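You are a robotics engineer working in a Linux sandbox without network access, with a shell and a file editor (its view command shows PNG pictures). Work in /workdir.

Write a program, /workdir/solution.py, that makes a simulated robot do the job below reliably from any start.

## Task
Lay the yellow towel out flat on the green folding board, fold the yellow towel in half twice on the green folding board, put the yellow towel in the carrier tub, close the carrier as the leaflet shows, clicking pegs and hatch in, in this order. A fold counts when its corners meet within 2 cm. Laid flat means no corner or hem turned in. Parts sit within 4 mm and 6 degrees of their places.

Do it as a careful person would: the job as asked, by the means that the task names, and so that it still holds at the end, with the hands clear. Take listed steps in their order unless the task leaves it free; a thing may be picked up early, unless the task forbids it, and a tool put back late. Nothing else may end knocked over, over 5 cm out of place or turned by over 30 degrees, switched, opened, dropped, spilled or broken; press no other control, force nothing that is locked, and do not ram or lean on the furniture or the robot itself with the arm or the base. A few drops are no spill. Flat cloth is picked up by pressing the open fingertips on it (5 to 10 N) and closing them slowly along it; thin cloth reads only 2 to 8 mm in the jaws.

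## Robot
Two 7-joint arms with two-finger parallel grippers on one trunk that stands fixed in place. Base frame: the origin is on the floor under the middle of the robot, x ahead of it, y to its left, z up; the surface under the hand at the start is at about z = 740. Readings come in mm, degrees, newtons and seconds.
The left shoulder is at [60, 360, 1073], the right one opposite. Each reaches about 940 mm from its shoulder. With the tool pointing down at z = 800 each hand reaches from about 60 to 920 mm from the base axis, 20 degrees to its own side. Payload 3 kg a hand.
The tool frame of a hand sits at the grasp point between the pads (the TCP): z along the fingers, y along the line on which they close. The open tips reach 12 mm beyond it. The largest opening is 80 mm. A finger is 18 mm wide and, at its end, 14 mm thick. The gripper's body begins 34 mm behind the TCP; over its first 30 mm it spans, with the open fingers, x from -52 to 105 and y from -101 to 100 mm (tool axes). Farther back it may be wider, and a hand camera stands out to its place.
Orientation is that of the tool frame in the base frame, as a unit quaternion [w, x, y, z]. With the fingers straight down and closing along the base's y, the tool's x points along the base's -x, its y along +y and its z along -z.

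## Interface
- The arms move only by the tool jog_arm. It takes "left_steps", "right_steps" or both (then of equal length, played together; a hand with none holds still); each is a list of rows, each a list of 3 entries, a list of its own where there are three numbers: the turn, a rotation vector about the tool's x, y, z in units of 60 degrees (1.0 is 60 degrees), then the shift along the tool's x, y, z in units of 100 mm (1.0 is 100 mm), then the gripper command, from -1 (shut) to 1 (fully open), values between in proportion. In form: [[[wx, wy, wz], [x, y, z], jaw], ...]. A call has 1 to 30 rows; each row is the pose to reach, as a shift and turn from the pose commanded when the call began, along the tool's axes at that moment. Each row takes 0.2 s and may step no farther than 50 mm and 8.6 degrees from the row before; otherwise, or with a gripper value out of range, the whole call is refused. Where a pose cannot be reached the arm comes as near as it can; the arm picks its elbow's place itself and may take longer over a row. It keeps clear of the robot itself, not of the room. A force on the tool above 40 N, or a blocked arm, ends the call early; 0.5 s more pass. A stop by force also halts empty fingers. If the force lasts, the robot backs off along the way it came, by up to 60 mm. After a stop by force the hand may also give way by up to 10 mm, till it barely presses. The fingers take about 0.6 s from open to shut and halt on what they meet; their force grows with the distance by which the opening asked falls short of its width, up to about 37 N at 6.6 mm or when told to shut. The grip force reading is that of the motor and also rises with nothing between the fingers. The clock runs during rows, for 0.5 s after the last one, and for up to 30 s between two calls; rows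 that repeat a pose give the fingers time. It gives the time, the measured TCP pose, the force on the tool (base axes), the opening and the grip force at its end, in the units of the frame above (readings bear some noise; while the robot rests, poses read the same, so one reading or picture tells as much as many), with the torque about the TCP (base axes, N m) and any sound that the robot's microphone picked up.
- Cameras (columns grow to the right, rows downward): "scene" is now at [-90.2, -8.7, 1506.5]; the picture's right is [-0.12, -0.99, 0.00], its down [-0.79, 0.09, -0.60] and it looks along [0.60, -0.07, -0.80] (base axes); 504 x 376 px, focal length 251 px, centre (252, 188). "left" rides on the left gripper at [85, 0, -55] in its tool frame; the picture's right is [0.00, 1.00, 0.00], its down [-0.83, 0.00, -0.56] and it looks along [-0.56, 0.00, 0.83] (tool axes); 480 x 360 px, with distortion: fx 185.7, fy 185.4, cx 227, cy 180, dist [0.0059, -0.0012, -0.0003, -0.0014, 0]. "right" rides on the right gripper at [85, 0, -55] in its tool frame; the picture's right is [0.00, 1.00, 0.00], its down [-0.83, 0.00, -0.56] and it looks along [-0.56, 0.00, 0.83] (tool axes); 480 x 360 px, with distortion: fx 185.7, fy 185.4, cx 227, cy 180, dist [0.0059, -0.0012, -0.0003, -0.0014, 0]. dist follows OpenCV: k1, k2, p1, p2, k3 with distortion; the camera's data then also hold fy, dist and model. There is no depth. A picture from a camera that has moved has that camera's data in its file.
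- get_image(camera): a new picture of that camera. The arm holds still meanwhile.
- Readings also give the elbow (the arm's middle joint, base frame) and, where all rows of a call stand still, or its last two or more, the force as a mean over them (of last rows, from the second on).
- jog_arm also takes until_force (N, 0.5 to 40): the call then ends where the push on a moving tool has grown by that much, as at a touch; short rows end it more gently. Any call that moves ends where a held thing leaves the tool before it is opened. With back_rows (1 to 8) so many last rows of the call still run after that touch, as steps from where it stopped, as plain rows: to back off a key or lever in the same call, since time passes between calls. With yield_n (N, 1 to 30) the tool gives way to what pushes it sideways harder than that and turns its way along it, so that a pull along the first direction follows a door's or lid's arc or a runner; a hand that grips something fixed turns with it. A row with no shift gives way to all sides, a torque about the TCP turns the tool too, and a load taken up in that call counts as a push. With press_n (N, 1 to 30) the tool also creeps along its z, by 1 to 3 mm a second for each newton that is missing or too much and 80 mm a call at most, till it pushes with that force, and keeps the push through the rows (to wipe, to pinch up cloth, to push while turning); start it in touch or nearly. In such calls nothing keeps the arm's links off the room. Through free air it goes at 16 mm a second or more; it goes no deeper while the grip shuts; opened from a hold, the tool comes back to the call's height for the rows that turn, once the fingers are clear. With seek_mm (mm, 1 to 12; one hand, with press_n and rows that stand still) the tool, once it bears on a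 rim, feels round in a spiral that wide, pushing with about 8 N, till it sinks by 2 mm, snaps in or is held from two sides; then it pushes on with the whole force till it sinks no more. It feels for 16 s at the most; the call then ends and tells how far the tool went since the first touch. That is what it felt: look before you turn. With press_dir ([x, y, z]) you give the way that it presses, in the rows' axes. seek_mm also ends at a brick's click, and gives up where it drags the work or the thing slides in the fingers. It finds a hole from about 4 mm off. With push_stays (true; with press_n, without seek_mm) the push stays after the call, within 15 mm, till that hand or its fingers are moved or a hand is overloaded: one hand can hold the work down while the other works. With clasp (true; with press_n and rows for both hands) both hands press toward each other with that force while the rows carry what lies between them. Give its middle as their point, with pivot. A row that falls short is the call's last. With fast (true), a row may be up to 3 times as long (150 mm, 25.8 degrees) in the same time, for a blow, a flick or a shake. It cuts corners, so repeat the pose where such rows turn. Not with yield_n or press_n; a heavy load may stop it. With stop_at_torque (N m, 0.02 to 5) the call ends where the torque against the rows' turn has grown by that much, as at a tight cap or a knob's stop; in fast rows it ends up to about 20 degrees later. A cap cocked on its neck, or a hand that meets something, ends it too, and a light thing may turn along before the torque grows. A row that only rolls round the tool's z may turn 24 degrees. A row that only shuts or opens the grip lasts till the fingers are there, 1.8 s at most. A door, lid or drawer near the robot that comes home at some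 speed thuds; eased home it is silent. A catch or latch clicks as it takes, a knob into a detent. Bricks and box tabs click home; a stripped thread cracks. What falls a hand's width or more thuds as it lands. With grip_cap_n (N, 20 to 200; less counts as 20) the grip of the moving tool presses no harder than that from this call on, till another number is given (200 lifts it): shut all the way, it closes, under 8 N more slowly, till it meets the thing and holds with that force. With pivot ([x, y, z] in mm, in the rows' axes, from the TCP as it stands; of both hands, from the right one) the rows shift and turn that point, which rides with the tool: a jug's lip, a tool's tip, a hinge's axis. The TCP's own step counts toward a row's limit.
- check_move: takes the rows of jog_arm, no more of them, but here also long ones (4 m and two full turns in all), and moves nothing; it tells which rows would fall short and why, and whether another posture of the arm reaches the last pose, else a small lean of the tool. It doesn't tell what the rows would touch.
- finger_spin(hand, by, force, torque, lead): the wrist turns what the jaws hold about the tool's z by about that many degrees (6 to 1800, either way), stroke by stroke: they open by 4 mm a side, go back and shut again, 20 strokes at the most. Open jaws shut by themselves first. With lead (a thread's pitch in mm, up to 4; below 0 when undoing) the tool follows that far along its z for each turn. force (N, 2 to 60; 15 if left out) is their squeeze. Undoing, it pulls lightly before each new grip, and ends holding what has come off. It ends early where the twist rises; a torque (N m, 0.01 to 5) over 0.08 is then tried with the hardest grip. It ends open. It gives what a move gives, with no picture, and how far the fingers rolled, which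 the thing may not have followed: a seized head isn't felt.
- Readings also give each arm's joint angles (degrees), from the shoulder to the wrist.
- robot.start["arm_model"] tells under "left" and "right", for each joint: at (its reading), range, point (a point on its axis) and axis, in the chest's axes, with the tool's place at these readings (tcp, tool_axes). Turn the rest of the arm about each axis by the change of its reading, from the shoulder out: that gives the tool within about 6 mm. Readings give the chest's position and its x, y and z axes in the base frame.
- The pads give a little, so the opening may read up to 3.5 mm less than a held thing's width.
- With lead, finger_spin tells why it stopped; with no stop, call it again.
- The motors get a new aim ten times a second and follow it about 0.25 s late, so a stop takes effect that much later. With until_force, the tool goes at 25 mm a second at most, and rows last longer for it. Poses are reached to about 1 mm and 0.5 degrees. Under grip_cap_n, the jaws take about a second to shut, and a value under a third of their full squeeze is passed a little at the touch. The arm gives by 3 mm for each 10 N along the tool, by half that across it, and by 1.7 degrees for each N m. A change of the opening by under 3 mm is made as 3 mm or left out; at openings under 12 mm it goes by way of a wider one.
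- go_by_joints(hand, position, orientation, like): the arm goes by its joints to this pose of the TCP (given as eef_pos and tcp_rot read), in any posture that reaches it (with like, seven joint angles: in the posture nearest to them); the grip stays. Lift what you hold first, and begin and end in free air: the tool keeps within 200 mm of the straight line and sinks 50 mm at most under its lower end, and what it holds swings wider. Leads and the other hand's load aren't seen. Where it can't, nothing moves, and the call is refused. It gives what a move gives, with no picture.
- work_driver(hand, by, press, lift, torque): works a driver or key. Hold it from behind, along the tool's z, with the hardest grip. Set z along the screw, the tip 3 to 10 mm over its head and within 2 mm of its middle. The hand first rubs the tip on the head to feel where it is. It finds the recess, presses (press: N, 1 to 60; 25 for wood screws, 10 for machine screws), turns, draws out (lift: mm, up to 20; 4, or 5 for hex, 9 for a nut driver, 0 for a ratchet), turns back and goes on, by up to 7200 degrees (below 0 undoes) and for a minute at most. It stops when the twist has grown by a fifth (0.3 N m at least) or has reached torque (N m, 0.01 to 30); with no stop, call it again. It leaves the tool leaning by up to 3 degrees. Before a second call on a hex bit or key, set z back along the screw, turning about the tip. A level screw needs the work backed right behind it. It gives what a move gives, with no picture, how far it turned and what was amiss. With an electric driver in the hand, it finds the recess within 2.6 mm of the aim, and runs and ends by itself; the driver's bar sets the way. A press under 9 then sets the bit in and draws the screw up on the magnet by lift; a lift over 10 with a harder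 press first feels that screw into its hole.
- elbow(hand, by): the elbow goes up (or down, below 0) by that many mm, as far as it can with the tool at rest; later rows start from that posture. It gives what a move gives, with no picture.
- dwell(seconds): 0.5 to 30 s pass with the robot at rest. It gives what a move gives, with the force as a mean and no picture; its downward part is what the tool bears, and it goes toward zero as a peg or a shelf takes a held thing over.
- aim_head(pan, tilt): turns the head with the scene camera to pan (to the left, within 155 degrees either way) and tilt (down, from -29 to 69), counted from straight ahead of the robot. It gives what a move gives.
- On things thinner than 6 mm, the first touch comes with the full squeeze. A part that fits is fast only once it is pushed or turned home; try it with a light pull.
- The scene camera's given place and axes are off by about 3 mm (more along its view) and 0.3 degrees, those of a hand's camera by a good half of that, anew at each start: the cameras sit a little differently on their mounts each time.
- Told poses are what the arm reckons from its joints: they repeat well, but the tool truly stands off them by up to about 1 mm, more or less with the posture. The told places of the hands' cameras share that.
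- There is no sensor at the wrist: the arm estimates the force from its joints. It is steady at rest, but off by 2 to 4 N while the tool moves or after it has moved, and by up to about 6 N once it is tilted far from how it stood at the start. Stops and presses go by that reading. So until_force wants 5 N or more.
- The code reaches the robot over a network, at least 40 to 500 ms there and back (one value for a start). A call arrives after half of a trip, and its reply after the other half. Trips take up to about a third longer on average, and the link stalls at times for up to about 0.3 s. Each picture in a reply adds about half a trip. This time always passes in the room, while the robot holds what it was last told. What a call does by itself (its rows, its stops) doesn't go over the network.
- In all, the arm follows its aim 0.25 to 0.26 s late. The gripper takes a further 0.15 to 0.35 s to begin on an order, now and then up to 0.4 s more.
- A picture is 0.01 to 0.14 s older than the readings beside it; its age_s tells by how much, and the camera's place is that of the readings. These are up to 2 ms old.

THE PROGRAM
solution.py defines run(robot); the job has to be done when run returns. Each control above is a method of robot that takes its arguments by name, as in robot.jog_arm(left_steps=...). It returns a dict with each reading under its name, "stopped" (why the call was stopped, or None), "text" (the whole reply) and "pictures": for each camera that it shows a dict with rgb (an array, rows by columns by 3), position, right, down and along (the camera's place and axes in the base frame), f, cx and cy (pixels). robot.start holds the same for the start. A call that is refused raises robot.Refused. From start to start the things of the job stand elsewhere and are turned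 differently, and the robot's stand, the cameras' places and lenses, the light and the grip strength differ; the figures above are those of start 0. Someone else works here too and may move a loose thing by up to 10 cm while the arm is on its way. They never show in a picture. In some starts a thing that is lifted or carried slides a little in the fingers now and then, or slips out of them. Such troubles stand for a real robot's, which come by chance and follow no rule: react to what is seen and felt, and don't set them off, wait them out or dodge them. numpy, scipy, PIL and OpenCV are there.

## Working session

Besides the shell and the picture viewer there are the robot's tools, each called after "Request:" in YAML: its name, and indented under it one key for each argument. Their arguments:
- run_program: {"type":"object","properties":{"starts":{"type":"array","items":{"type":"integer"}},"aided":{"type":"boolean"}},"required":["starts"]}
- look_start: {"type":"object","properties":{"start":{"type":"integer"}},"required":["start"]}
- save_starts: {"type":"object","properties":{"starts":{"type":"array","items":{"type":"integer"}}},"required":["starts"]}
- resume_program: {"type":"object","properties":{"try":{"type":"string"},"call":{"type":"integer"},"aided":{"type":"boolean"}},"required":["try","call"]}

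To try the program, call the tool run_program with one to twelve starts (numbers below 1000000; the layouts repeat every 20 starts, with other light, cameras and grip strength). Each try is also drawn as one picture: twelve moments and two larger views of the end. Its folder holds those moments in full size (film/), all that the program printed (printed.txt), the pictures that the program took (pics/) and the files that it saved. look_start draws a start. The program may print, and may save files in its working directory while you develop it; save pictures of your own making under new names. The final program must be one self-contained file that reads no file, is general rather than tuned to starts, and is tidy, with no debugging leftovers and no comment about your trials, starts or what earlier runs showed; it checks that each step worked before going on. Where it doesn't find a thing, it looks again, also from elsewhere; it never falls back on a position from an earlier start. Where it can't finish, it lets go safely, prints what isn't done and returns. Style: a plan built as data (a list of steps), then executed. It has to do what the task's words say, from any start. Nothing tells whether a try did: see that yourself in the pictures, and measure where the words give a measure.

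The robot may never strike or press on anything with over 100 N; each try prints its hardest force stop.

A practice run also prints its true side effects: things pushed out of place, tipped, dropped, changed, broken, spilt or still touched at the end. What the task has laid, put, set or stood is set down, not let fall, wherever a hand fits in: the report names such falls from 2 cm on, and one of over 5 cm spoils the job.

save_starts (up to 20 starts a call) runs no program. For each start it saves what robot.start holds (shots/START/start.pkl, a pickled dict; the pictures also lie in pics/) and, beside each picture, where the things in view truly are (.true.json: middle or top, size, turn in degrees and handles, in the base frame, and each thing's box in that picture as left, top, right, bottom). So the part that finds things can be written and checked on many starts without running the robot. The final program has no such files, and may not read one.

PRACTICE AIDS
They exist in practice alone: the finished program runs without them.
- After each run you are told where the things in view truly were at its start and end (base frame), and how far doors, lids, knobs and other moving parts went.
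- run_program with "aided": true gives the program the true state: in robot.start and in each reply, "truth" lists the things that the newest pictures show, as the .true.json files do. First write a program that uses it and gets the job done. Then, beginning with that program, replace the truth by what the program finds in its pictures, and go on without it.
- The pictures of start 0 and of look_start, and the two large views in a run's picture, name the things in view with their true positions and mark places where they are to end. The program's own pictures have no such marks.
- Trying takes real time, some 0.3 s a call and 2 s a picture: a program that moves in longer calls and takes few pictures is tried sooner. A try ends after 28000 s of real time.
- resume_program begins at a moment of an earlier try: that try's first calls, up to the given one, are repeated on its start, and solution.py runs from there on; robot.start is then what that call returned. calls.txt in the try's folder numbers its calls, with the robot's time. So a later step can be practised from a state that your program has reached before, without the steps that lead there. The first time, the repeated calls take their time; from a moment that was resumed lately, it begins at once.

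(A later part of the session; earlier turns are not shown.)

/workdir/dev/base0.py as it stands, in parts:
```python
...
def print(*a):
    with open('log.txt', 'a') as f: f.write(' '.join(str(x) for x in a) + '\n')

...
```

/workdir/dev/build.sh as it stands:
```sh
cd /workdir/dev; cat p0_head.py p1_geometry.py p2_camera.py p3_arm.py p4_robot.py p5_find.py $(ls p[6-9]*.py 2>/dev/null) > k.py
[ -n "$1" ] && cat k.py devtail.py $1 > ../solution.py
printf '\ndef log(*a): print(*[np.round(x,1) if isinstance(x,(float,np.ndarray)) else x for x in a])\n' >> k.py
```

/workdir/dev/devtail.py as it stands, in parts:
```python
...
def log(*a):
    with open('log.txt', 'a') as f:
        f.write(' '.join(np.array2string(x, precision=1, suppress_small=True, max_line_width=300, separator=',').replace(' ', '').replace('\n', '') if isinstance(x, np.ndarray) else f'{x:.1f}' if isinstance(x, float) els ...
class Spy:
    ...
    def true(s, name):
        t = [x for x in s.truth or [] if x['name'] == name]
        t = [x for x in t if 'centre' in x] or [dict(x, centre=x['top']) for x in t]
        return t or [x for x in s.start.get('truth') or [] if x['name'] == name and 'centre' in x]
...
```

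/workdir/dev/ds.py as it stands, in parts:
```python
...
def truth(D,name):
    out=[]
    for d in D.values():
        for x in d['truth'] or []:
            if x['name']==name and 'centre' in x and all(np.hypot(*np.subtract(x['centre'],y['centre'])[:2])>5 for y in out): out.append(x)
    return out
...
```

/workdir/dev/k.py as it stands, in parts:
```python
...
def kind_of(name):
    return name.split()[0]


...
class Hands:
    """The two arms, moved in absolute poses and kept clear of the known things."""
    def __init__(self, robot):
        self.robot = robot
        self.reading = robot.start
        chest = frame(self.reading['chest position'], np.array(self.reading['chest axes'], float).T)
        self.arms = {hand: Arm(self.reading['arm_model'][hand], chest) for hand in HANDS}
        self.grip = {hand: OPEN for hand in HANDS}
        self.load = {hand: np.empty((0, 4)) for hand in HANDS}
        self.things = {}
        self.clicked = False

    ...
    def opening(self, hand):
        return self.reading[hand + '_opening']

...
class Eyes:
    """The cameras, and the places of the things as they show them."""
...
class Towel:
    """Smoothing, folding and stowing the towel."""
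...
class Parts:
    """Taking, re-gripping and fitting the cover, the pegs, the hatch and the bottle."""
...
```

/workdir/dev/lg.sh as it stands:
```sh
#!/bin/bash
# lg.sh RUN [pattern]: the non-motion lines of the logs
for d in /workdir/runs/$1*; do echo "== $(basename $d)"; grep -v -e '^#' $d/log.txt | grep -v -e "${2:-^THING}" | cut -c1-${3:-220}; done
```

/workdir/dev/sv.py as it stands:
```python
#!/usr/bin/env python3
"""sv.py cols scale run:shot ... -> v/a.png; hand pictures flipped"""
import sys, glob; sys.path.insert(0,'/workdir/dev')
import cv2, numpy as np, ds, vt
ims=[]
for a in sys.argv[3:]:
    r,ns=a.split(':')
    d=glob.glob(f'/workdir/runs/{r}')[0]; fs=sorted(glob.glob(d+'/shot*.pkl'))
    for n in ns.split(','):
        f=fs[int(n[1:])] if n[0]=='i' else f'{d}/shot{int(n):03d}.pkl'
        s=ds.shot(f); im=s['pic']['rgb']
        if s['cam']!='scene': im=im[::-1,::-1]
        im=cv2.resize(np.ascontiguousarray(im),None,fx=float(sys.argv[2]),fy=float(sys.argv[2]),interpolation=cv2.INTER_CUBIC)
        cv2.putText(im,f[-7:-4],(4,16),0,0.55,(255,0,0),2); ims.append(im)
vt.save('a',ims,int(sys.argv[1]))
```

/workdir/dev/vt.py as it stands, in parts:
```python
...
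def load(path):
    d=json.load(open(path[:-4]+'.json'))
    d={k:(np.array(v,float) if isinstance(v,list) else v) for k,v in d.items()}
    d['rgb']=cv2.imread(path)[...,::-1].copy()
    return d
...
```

```bash
cd /workdir; dev/lg.sh 024 '^SHAPE\|^LAYERS\|^   TRUE1\|^FLAP\|^PULL\|^CORNER\|^PLAN\|held thing left' 130
```

```text
== 024_start0
== FOLD1
   TRUE2 B [[362,168],[350,-187]] T-B [[-6,-2],[20,4]]
   TRUE2 B [[365,172],[345,-183]] T-B [[6,19],[-4,21]]
   TRUE2 B [[364,172],[344,-183]] T-B [[5,20],[-19,26]]
   TRUE2 B [[364,172],[351,-184]] T-B [[5,19],[-7,24]]
   TRUE2 B [[364,172],[350,-185]] T-B [[5,19],[-25,27]]
   TRUE2 B [[364,171],[351,-185]] T-B [[5,19],[-7,23]]
p()
               ~~~~~~~~~^^
  File "solution.py", line 1266, in even_up
    raise Trouble('the corners of the first fold do not meet')
<run_path>.Trouble: the corners of the first fold do not meet

== FIT cover 140
CORR cover [-0.1,0.4,0.] 0.0 95.6
LACK -0.4
CHECK cover [-0.2,0.4,0.] 100.0 False
   TRUE cover [447,328,848]
== FIT peg near 161
CORR peg near [35.2,-39.9,0.] 60.6 77.3
", line 1577, in fit
    self.take(name, move)
    ~~~~~~~~~^^^^^^^^^^^^
  File "solution.py", line 1494, in take
    raise Trouble(f'the {name} has moved')
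<run_path>.Trouble: the peg near has moved

== 024_start11
== FOLD1
   TRUE2 B [[423,191],[421,-165]] T-B [[20,7],[-4,16]]
   TRUE2 B [[417,189],[421,-165]] T-B [[16,13],[-6,16]]
ROOM -9.2
CORR cover [0.5,-0.5,0.] 0.1 97.0
ROOM 54.9
== FOLD2
   TRUE4 BL [417,191,759] TL [15,16,9] TR [13,19,15] BR [15,17,21] GAP 23.0
== STOW 131
CHOOSE left 1 2.0
   TRUE4 BL [454,271,747] TL [-10,9,4] TR [-38,11,2] BR [-29,-10,11] GAP 39.6
== FIT cover 149
CORR cover [0.8,-0.8,0.] 0.1 93.9
LACK 1.0
CHECK cover [1.,1.8,0.] 99.6 False
   TRUE cover [499,329,848]
== FIT peg near 172
CORR peg near [1.5,1.2,0.] 1.3 90.9
CORR peg near [1.8,0.,0.] 0.0 71.1
    | stopped in row 14 (right hand): the force on the tool changed by as much as was asked; the commanded pose now lies on the ro
LACK 6.5
LACK push 10 1.5
    | heard: snap
LACK push 14 0.4
CHECK peg near [-1.,-0.7,0.] 88.7 True
   TRUE peg near [352,329,802] [690,29,750]
== FIT peg far 223
CORR peg far [-0.8,-0.8,0.] 0.8 91.3
CORR peg far [-0.1,-0.,0.] 0.0 90.7
    | stopped in row 14 (left hand): the force on the tool changed by as much as was asked; the commanded pose now lies on the row
LACK 2.2
    | heard: snap
LACK push 10 1.1
CHECK peg far [-0.7,-0.5,0.] 94.5 True
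   TRUE peg far [644,329,802]
== FIT hatch 268
CORR hatch [0.3,-1.2,0.] 0.1 93.4
    | stopped in row 7 (right hand): the force on the tool changed by as much as was asked; the commanded pose now lies on the row
LACK 7.5
    | the right tool went since the first touch: [-1.8, -5.9, 0.0]
    | heard: pop
LACK seek 4.3
    | heard: snap
LACK push 10 4.3
CHECK hatch [-1.5,-5.5,0.] 95.4 True
   TRUE hatch [417,325,875]
== FIT bottle 295
CORR bottle [0.5,1.1,0.] 0.1 86.8
CORR bottle [-0.3,-1.,0.] 0.6 88.8
LACK -1.5
CHECK bottle [-3.5,-0.1,0.] 88.9 False
   TRUE bottle [581,325,882]
== 024_start2
== FOLD1
   TRUE2 B [[522,290],[526,-69]] T-B [[18,8],[-3,16]]
   TRUE2 B [[521,289],[526,-69]] T-B [[3,9],[-4,15]]
ROOM -9.2
CORR cover [0.2,-0.9,0.] 0.0 94.7
ROOM 27.4
== FOLD2
   TRUE4 BL [521,291,759] TL [1,10,9] TR [4,13,15] BR [2,8,20] GAP 13.6
== STOW 156
   TRUE4 BL [520,379,747] TL [16,-7,9] TR [-2,3,12] BR [10,-18,16] GAP 24.2
== FIT cover 174
CORR cover [0.1,1.4,0.] 0.2 90.8
    | stopped in row 10 (left hand): the force on the tool changed by as much as was asked; the commanded pose now lies on the row
LACK 0.9
CHECK cover [-0.,-0.6,0.] 96.9 False
   TRUE cover [597,428,848]
== FIT peg near 198
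CORR peg near [0.5,0.2,0.] 0.3 90.5
CORR peg near [0.3,-0.,0.] 0.0 92.8
^^^^^^^^^^^^^^
  File "solution.py", line 662, in travel
    raise Trouble(f'the {hand} hand finds no way to {goal[:3, 3].round()}')
<run_path>.Trouble: the left hand finds no way to [447. 428. 859.]

== 024_start8
== FOLD1
   TRUE2 B [[366,286],[378,-70]] T-B [[17,9],[17,11]]
   TRUE2 B [[363,287],[376,-69]] T-B [[4,12],[-11,15]]
   TRUE2 B [[363,286],[376,-70]] T-B [[4,12],[-5,13]]
ROOM -4.7
CORR cover [0.3,0.5,0.] 0.1 93.3
ROOM 34.8
== FOLD2
   TRUE4 BL [364,288,759] TL [3,11,7] TR [-1,8,12] BR [-2,6,18] GAP 11.4
== STOW 134
CHOOSE left 0 inf
^^^^^^^^^^^
  File "solution.py", line 556, in choose
    raise Trouble(f'there is no room to work at {courses[0][0][:3, 3].round()}')
<run_path>.Trouble: there is no room to work at [426. 141. 827.]

== FIT cover 136
CORR cover [2.9,0.1,0.] 0.1 89.0
LACK -0.3
CHECK cover [0.7,-0.9,0.] 99.6 False
   TRUE cover [448,427,848]
== FIT peg near 159
CORR peg near [0.,0.1,0.] 0.7 85.2
CORR peg near [0.1,-0.,0.] 0.0 67.6
^^^^^^^^^^^^^^
  File "solution.py", line 662, in travel
    raise Trouble(f'the {hand} hand finds no way to {goal[:3, 3].round()}')
<run_path>.Trouble: the left hand finds no way to [300. 427. 858.]
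```

```bash
cd /workdir/dev; python3 - <<'E'
import pickle
s=pickle.load(open('/workdir/shots/0/start.pkl','rb'))
import numpy as np
def plain(x):
    if isinstance(x,dict): return {k:plain(v) for k,v in x.items()}
    return np.array(x).tolist()
t=open('devtail.py').read()
t+="MODEL = "+repr(plain(s['arm_model']))+'''
def resumed(robot):
    """Hands etc. for a resumed try; things from the truth."""
    robot = Spy(robot)
    r = robot.dwell(seconds=0.5); robot.start = dict(r, arm_model=MODEL)
    H = Hands(robot); E = Eyes(robot, H)
    for h in HANDS: H.grip[h] = min(80, max(0, round(H.opening(h))))
    return robot, H, E, Towel(H, E), Parts(H, E)
NAMES = {'cover': 'carrier cover', 'tub': 'carrier tub', 'peg': 'cover peg', 'hatch': 'feeding hatch', 'bottle': 'drinking bottle'}
def report(robot, H, *names):
    for n in names:
        log('   TRUE', n, *[np.round(t['centre']).astype(int) for t in robot.true(NAMES[kind_of(n)])])
'''
open('devtail.py','w').write(t)
E
sed -i '1,4d' d2.py; head -3 d2.py; cd ..; grep -B8 -A2 'finds no way' runs/024_start2/log.txt | grep '^#' | cut -c1-200 | tail -5; grep -A12 'CORR peg near \[0.3' runs/024_start2/log.txt | cut -c1-170 | tail -6;  grep -A22 'CORR hatch' runs/024_start11/log.txt | cut -c1-190 | tail -16; grep -A14 '== STOW' runs/024_start11/log.txt | cut -c1-140
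```

```text
def run(robot):
    robot = Spy(robot)
    H = Hands(robot); E = Eyes(robot, H); T = Towel(H, E); P = Parts(H, E)
#228 t479 jog l [558.9,516.7,879.5] F [2,2,-2] op 40.0 g 0 J [-48,39,14,104,43,90,-146]  {'until_force': 10}
#229 t480 jog l [558.9,516.7,879.6] F [1,2,-2] op 18.8 g 31 J [-48,39,14,104,43,90,-147]  
#230 t482 jog l [558.9,516.,924.8] F [0,2,-2] op 18.8 g 31 J [-48,34,14,105,44,93,-144]  
#231 t487 go_ l [520.3,299.9,1060.2] F [0,1,-2] op 18.6 g 31 J [9,-14,-1,135,0,58,8]  
#232 go_by_joints REFUSED it found no way there; nothing moved
#232 go_by_joints REFUSED it found no way there; nothing moved
^^^^^^^^^^^^^^
  File "solution.py", line 662, in travel
    raise Trouble(f'the {hand} hand finds no way to {goal[:3, 3].round()}')
<run_path>.Trouble: the left hand finds no way to [447. 428. 859.]

#285 t574 go_ r [418.1,331.3,983.7] F [1,0,1] op 18.9 g 26 J [60,52,5,53,-4,76,-80]  
#286 t575 jog r [419.3,331.2,915.2] F [2,0,1] op 18.9 g 26 J [59,54,6,59,-5,67,-80]  
#287 t576 jog r [418.6,331.5,900.3] F [0,1,1] op 18.9 g 26 J [60,55,5,59,-5,66,-79]  
#288 t578 jog r [418.4,330.8,891.] F [0,0,2] op 18.9 g 26 J [59,56,6,59,-5,65,-79]  {'until_force': 7}
    | stopped in row 7 (right hand): the force on the tool changed by as much as was asked; the commanded pose now lies on the row's line, as far along as the tool got
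LACK 7.5
#289 t596 jog r [416.8,324.7,887.8] F [-4,8,9] op 18.9 g 26 J [58,54,7,63,-6,63,-79]  {'press_n': 12, 'press_dir': [-0.0038029472841452127, 0.0012449648477570116, 0.9999919937951912], 'seek_
    | the right tool went since the first touch: [-1.8, -5.9, 0.0]
    | heard: pop
LACK seek 4.3
#290 t598 jog r [417.,324.5,887.8] F [-4,7,10] op 18.9 g 26 J [58,54,7,64,-6,63,-79]  {'press_n': 10, 'press_dir': [0.004391346205808826, 0.006983321290823606, 0.9999659740722427]}
    | heard: snap
LACK push 10 4.3
#291 t600 jog r [417.,324.6,887.7] F [1,1,1] op 39.9 g 0 J [58,54,7,63,-6,63,-79]  
#292 t602 jog r [420.9,321.2,946.5] F [1,1,0] op 39.9 g 0 J [58,50,7,61,-6,69,-79]  
#293 t603 jog r [421.,321.2,946.4] F [1,1,0] op 79.9 g 0 J [58,50,7,61,-6,69,-79]  
== STOW 131
CHOOSE left 1 2.0
#132 t277 jog l [534.3,113.2,892.2] F [0,0,-1] op 62.0 g 0 J [30,20,-5,117,11,60,18]  
#133 t282 go_ l [475.7,47.3,896.6] F [0,0,-1] op 62.0 g 0 J [29,14,10,128,-16,46,-134]  
#134 t283 jog l [474.3,46.7,826.8] F [0,0,-4] op 62.0 g 0 J [30,22,9,128,-21,38,-130]  
#135 t284 jog l [474.9,46.8,780.8] F [-1,1,-1] op 62.0 g 0 J [33,29,5,126,-23,34,-128]  
#136 t286 jog l [475.2,47.4,776.8] F [-4,2,7] op 61.6 g 0 J [32,29,5,127,-23,32,-128]  {'press_n': 7}
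#137 t291 jog l [477.5,64.6,778.] F [-1,1,7] op 15.5 g 26 J [37,30,2,124,-28,41,-123]  {'press_n': 7}
#138 t295 jog l [487.,165.7,988.8] F [-2,-2,-3] op 14.1 g 22 J [9,-7,15,140,3,48,-163]  
#139 t298 jog l [396.7,326.8,992.6] F [-2,1,-2] op 13.3 g 20 J [-7,-32,14,162,10,50,-92]  
#140 t300 jog l [396.5,326.7,930.2] F [0,1,-1] op 13.3 g 20 J [-7,-23,15,166,10,37,-91]  
#141 picture right
#142 t305 jog l [551.8,327.4,783.] F [0,-1,0] op 13.4 g 20 J [-10,25,11,137,-14,19,-76]  
#143 t307 jog l [552.,327.5,782.2] F [0,1,-2] op 49.8 g 0 J [-10,25,11,137,-14,19,-76]  
#144 t309 jog l [561.9,327.6,852.4] F [0,1,-3] op 49.8 g 0 J [-13,15,16,137,-8,29,-80]  
```

```bash
cd /workdir; ls runs/024_start11/shot1[2-5]* runs/024_start2/shot1[5-7]*; python3 dev/sv.py 4 0.9 024_start11:131,143,149,295 024_start2:156,168,174 024_start0:i-14
```

```text
runs/024_start11/shot129.pkl
runs/024_start11/shot131.pkl
runs/024_start11/shot141.pkl
runs/024_start11/shot149.pkl
runs/024_start11/shot153.pkl
runs/024_start11/shot155.pkl
runs/024_start11/shot157.pkl
runs/024_start2/shot154.pkl
runs/024_start2/shot156.pkl
runs/024_start2/shot166.pkl
runs/024_start2/shot174.pkl
runs/024_start2/shot178.pklTraceback (most recent call last):
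  File "/workdir/dev/sv.py", line 11, in <module>
    s=ds.shot(f); im=s['pic']['rgb']
  File "/workdir/dev/ds.py", line 4, in shot
    d=pickle.load(open(f,'rb')); d['pic']['rgb']=cv2.imdecode(d['pic']['rgb'],1); return d
                  ~~~~^^^^^^^^
FileNotFoundError: [Errno 2] No such file or directory: '/workdir/runs/024_start11/shot143.pkl'
```

```bash
cd /workdir; grep -n 'picture' runs/024_start0/log.txt | sed -n '8,16p' | tr '\n' ' '; python3 dev/sv.py 4 0.9 024_start11:131,141,149,295 024_start2:156,174 024_start0:$(grep -B2 -m1 'TRUE2' runs/024_start0/log.txt | grep -o '^#[0-9]*' | tr -d '#') 024_start11:$(grep -B2 -m1 'TRUE2' runs/024_start11/log.txt | grep -o '^#[0-9]*' | tr -d '#')
```

```text
81:#62 picture right 104:#78 picture right 126:#93 picture left 148:#108 picture left 170:#123 picture left 192:#138 picture left 208:#143 picture right 211:#145 picture right 214:#147 picture right 
```

View /workdir/v/a.png

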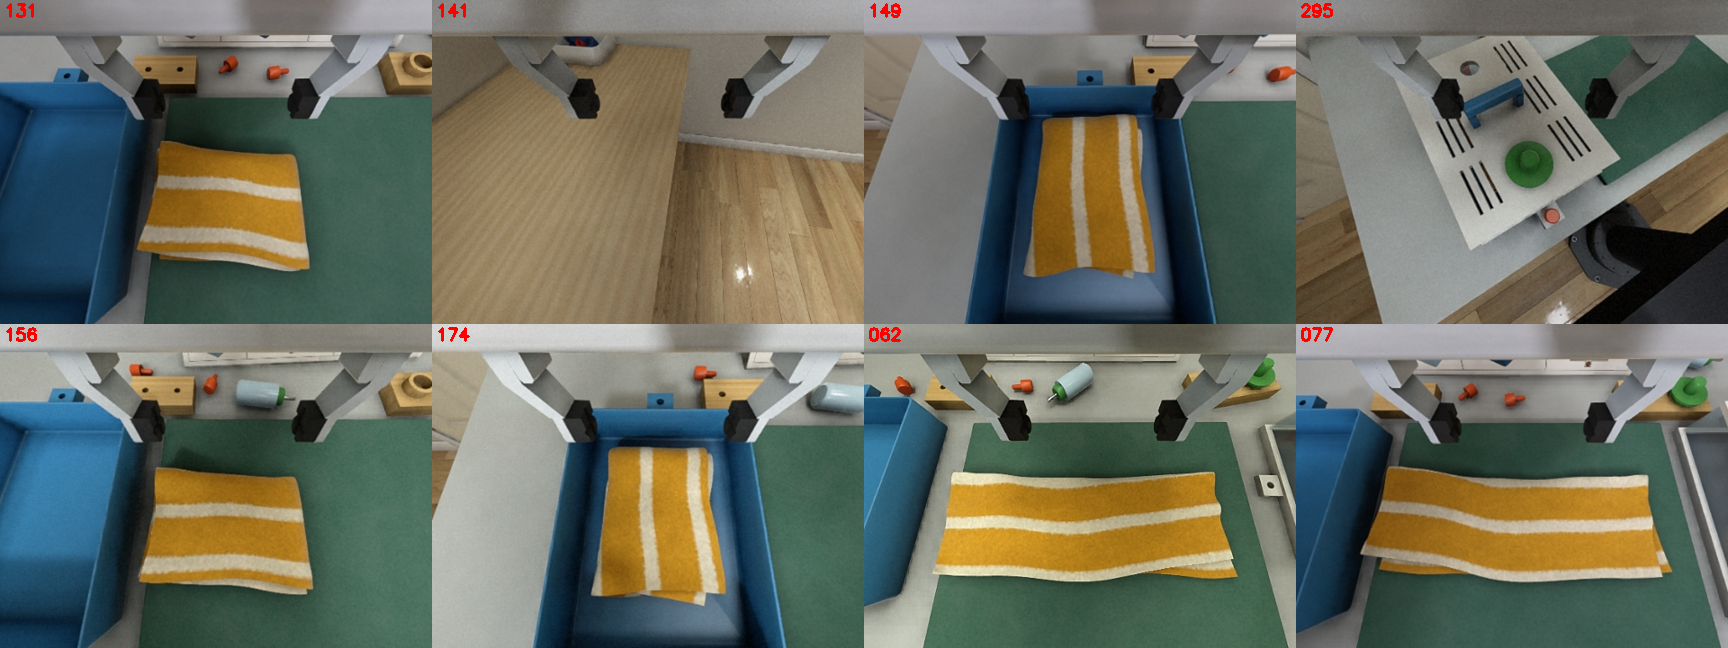

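```bash
cd /workdir/dev; cat > t24.py <<'E'
import glob,re,numpy as np,json
out=[]
for d in sorted(glob.glob('/workdir/runs/0*')):
    try: L=open(d+'/log.txt').read().split('\n')
    except: continue
    i=[n for n,l in enumerate(L) if l.startswith('== FOLD1')]
    if not i: continue
    t1=[l for l in L[:i[0]] if 'TRUE1' in l]; t2=[l for l in L[i[0]:] if 'TRUE2' in l]
    if not t1 or not t2: continue
    C=np.array(json.loads(t1[-1].split('TRUE1')[1]),float); TB=np.array(json.loads(t2[0].split('T-B')[1])); B=np.array(json.loads(t2[0].split('T-B')[0].split(' B ')[1]))
    P={}
    for l in L[i[0]:]:
        m=re.match(r'#\d+ t\d+ jog (.) (\[.*?\]) .* op ([\d.]+)',l)
        if m and 'press_n' in l and float(m[3])<8 and m[1] not in P: P[m[1]]=(np.array(json.loads(re.sub(r'\.(?=[,\]])','.0',m[2]))),float(m[3]))
    if len(P)<2: continue
    for h,(a,b),k in (('l',(0,3),0),('r',(1,2),1)):
        u=(C[b]-C[a]); w=np.linalg.norm(u); s=(P[h][0][:2]-C[a])@u/w
        out.append((round(s-w/2,1),h,round(w),TB[k].tolist(),P[h][1],d[-11:]))
for o in sorted(out): print(*o)
E
python3 t24.py
```

```text
-12.0 l 250 [20, 7] 5.0 024_start11
-10.6 l 251 [20, 1] 5.9 /017_start0
-10.5 l 249 [19, 4] 6.2 /017_start2
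-10.5 r 255 [16, 9] 4.2 /015_start5
-10.4 l 252 [18, 8] 5.6 /024_start2
-10.1 l 246 [18, 8] 4.0 /015_start0
-9.7 r 255 [18, 9] 4.2 /017_start0
-9.5 l 249 [18, 2] 5.3 /017_start3
-9.4 r 255 [16, 11] 4.6 /015_start1
-8.9 l 255 [18, 6] 4.3 /017_start1
-8.9 r 257 [13, 13] 6.0 /015_start4
-8.6 r 257 [14, 10] 4.2 /017_start3
-7.8 r 247 [20, 4] 4.2 /024_start0
-7.8 r 252 [17, 11] 4.0 /024_start8
-7.5 l 252 [14, 4] 4.6 /015_start1
-7.0 r 250 [18, 10] 4.1 /017_start1
-6.9 l 253 [17, 9] 4.3 /024_start8
-6.9 r 258 [-2, 13] 5.0 /017_start2
-6.8 l 251 [16, 2] 4.1 /015_start5
-6.7 l 250 [-6, -2] 4.0 /024_start0
-6.6 r 256 [-4, 16] 4.8 024_start11
-5.6 l 252 [16, 6] 4.2 /015_start4
-5.2 r 257 [-3, 16] 4.0 /024_start2
-4.9 r 251 [21, 11] 4.0 /015_start0
```

```bash
cd /workdir; ls; ls dev; cat dev/build.sh; wc -l dev/p*.py
```

```text
dev
pics
runs
shots
solution.py
start0
v
base0.py
build.sh
d1.py
d2.py
d3.py
d4.py
devtail.py
ds.py
e1.py
e2.py
e3.py
e4.py
e5.py
e6.py
e7.py
e8.py
e9.py
k.py
last.sh
lg.sh
m1.py
m2.py
m3.py
mont.py
old_p6.txt
p0_head.py
p1_geometry.py
p2_camera.py
p3_arm.py
p4_robot.py
p5_find.py
p6_towel.py
p7_parts.py
sv.py
t1.py
t10.py
t11.py
t12.py
t13.py
t14.py
t15.py
t16.py
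t17.py
t18.py
t19.py
t2.py
t20.py
t21.py
t22.py
t23.py
t24.py
t3.py
t4.py
t5.py
t6.py
t7.py
t8.py
t9.py
tl.sh
v1.py
vt.py
cd /workdir/dev; cat p0_head.py p1_geometry.py p2_camera.py p3_arm.py p4_robot.py p5_find.py $(ls p[6-9]*.py 2>/dev/null) > k.py
[ -n "$1" ] && cat k.py devtail.py $1 > ../solution.py
printf '\ndef log(*a): print(*[np.round(x,1) if isinstance(x,(float,np.ndarray)) else x for x in a])\n' >> k.py
   70 dev/p0_head.py
   85 dev/p1_geometry.py
  216 dev/p2_camera.py
  122 dev/p3_arm.py
  195 dev/p4_robot.py
  246 dev/p5_find.py
  393 dev/p6_towel.py
  259 dev/p7_parts.py
 1586 total
```

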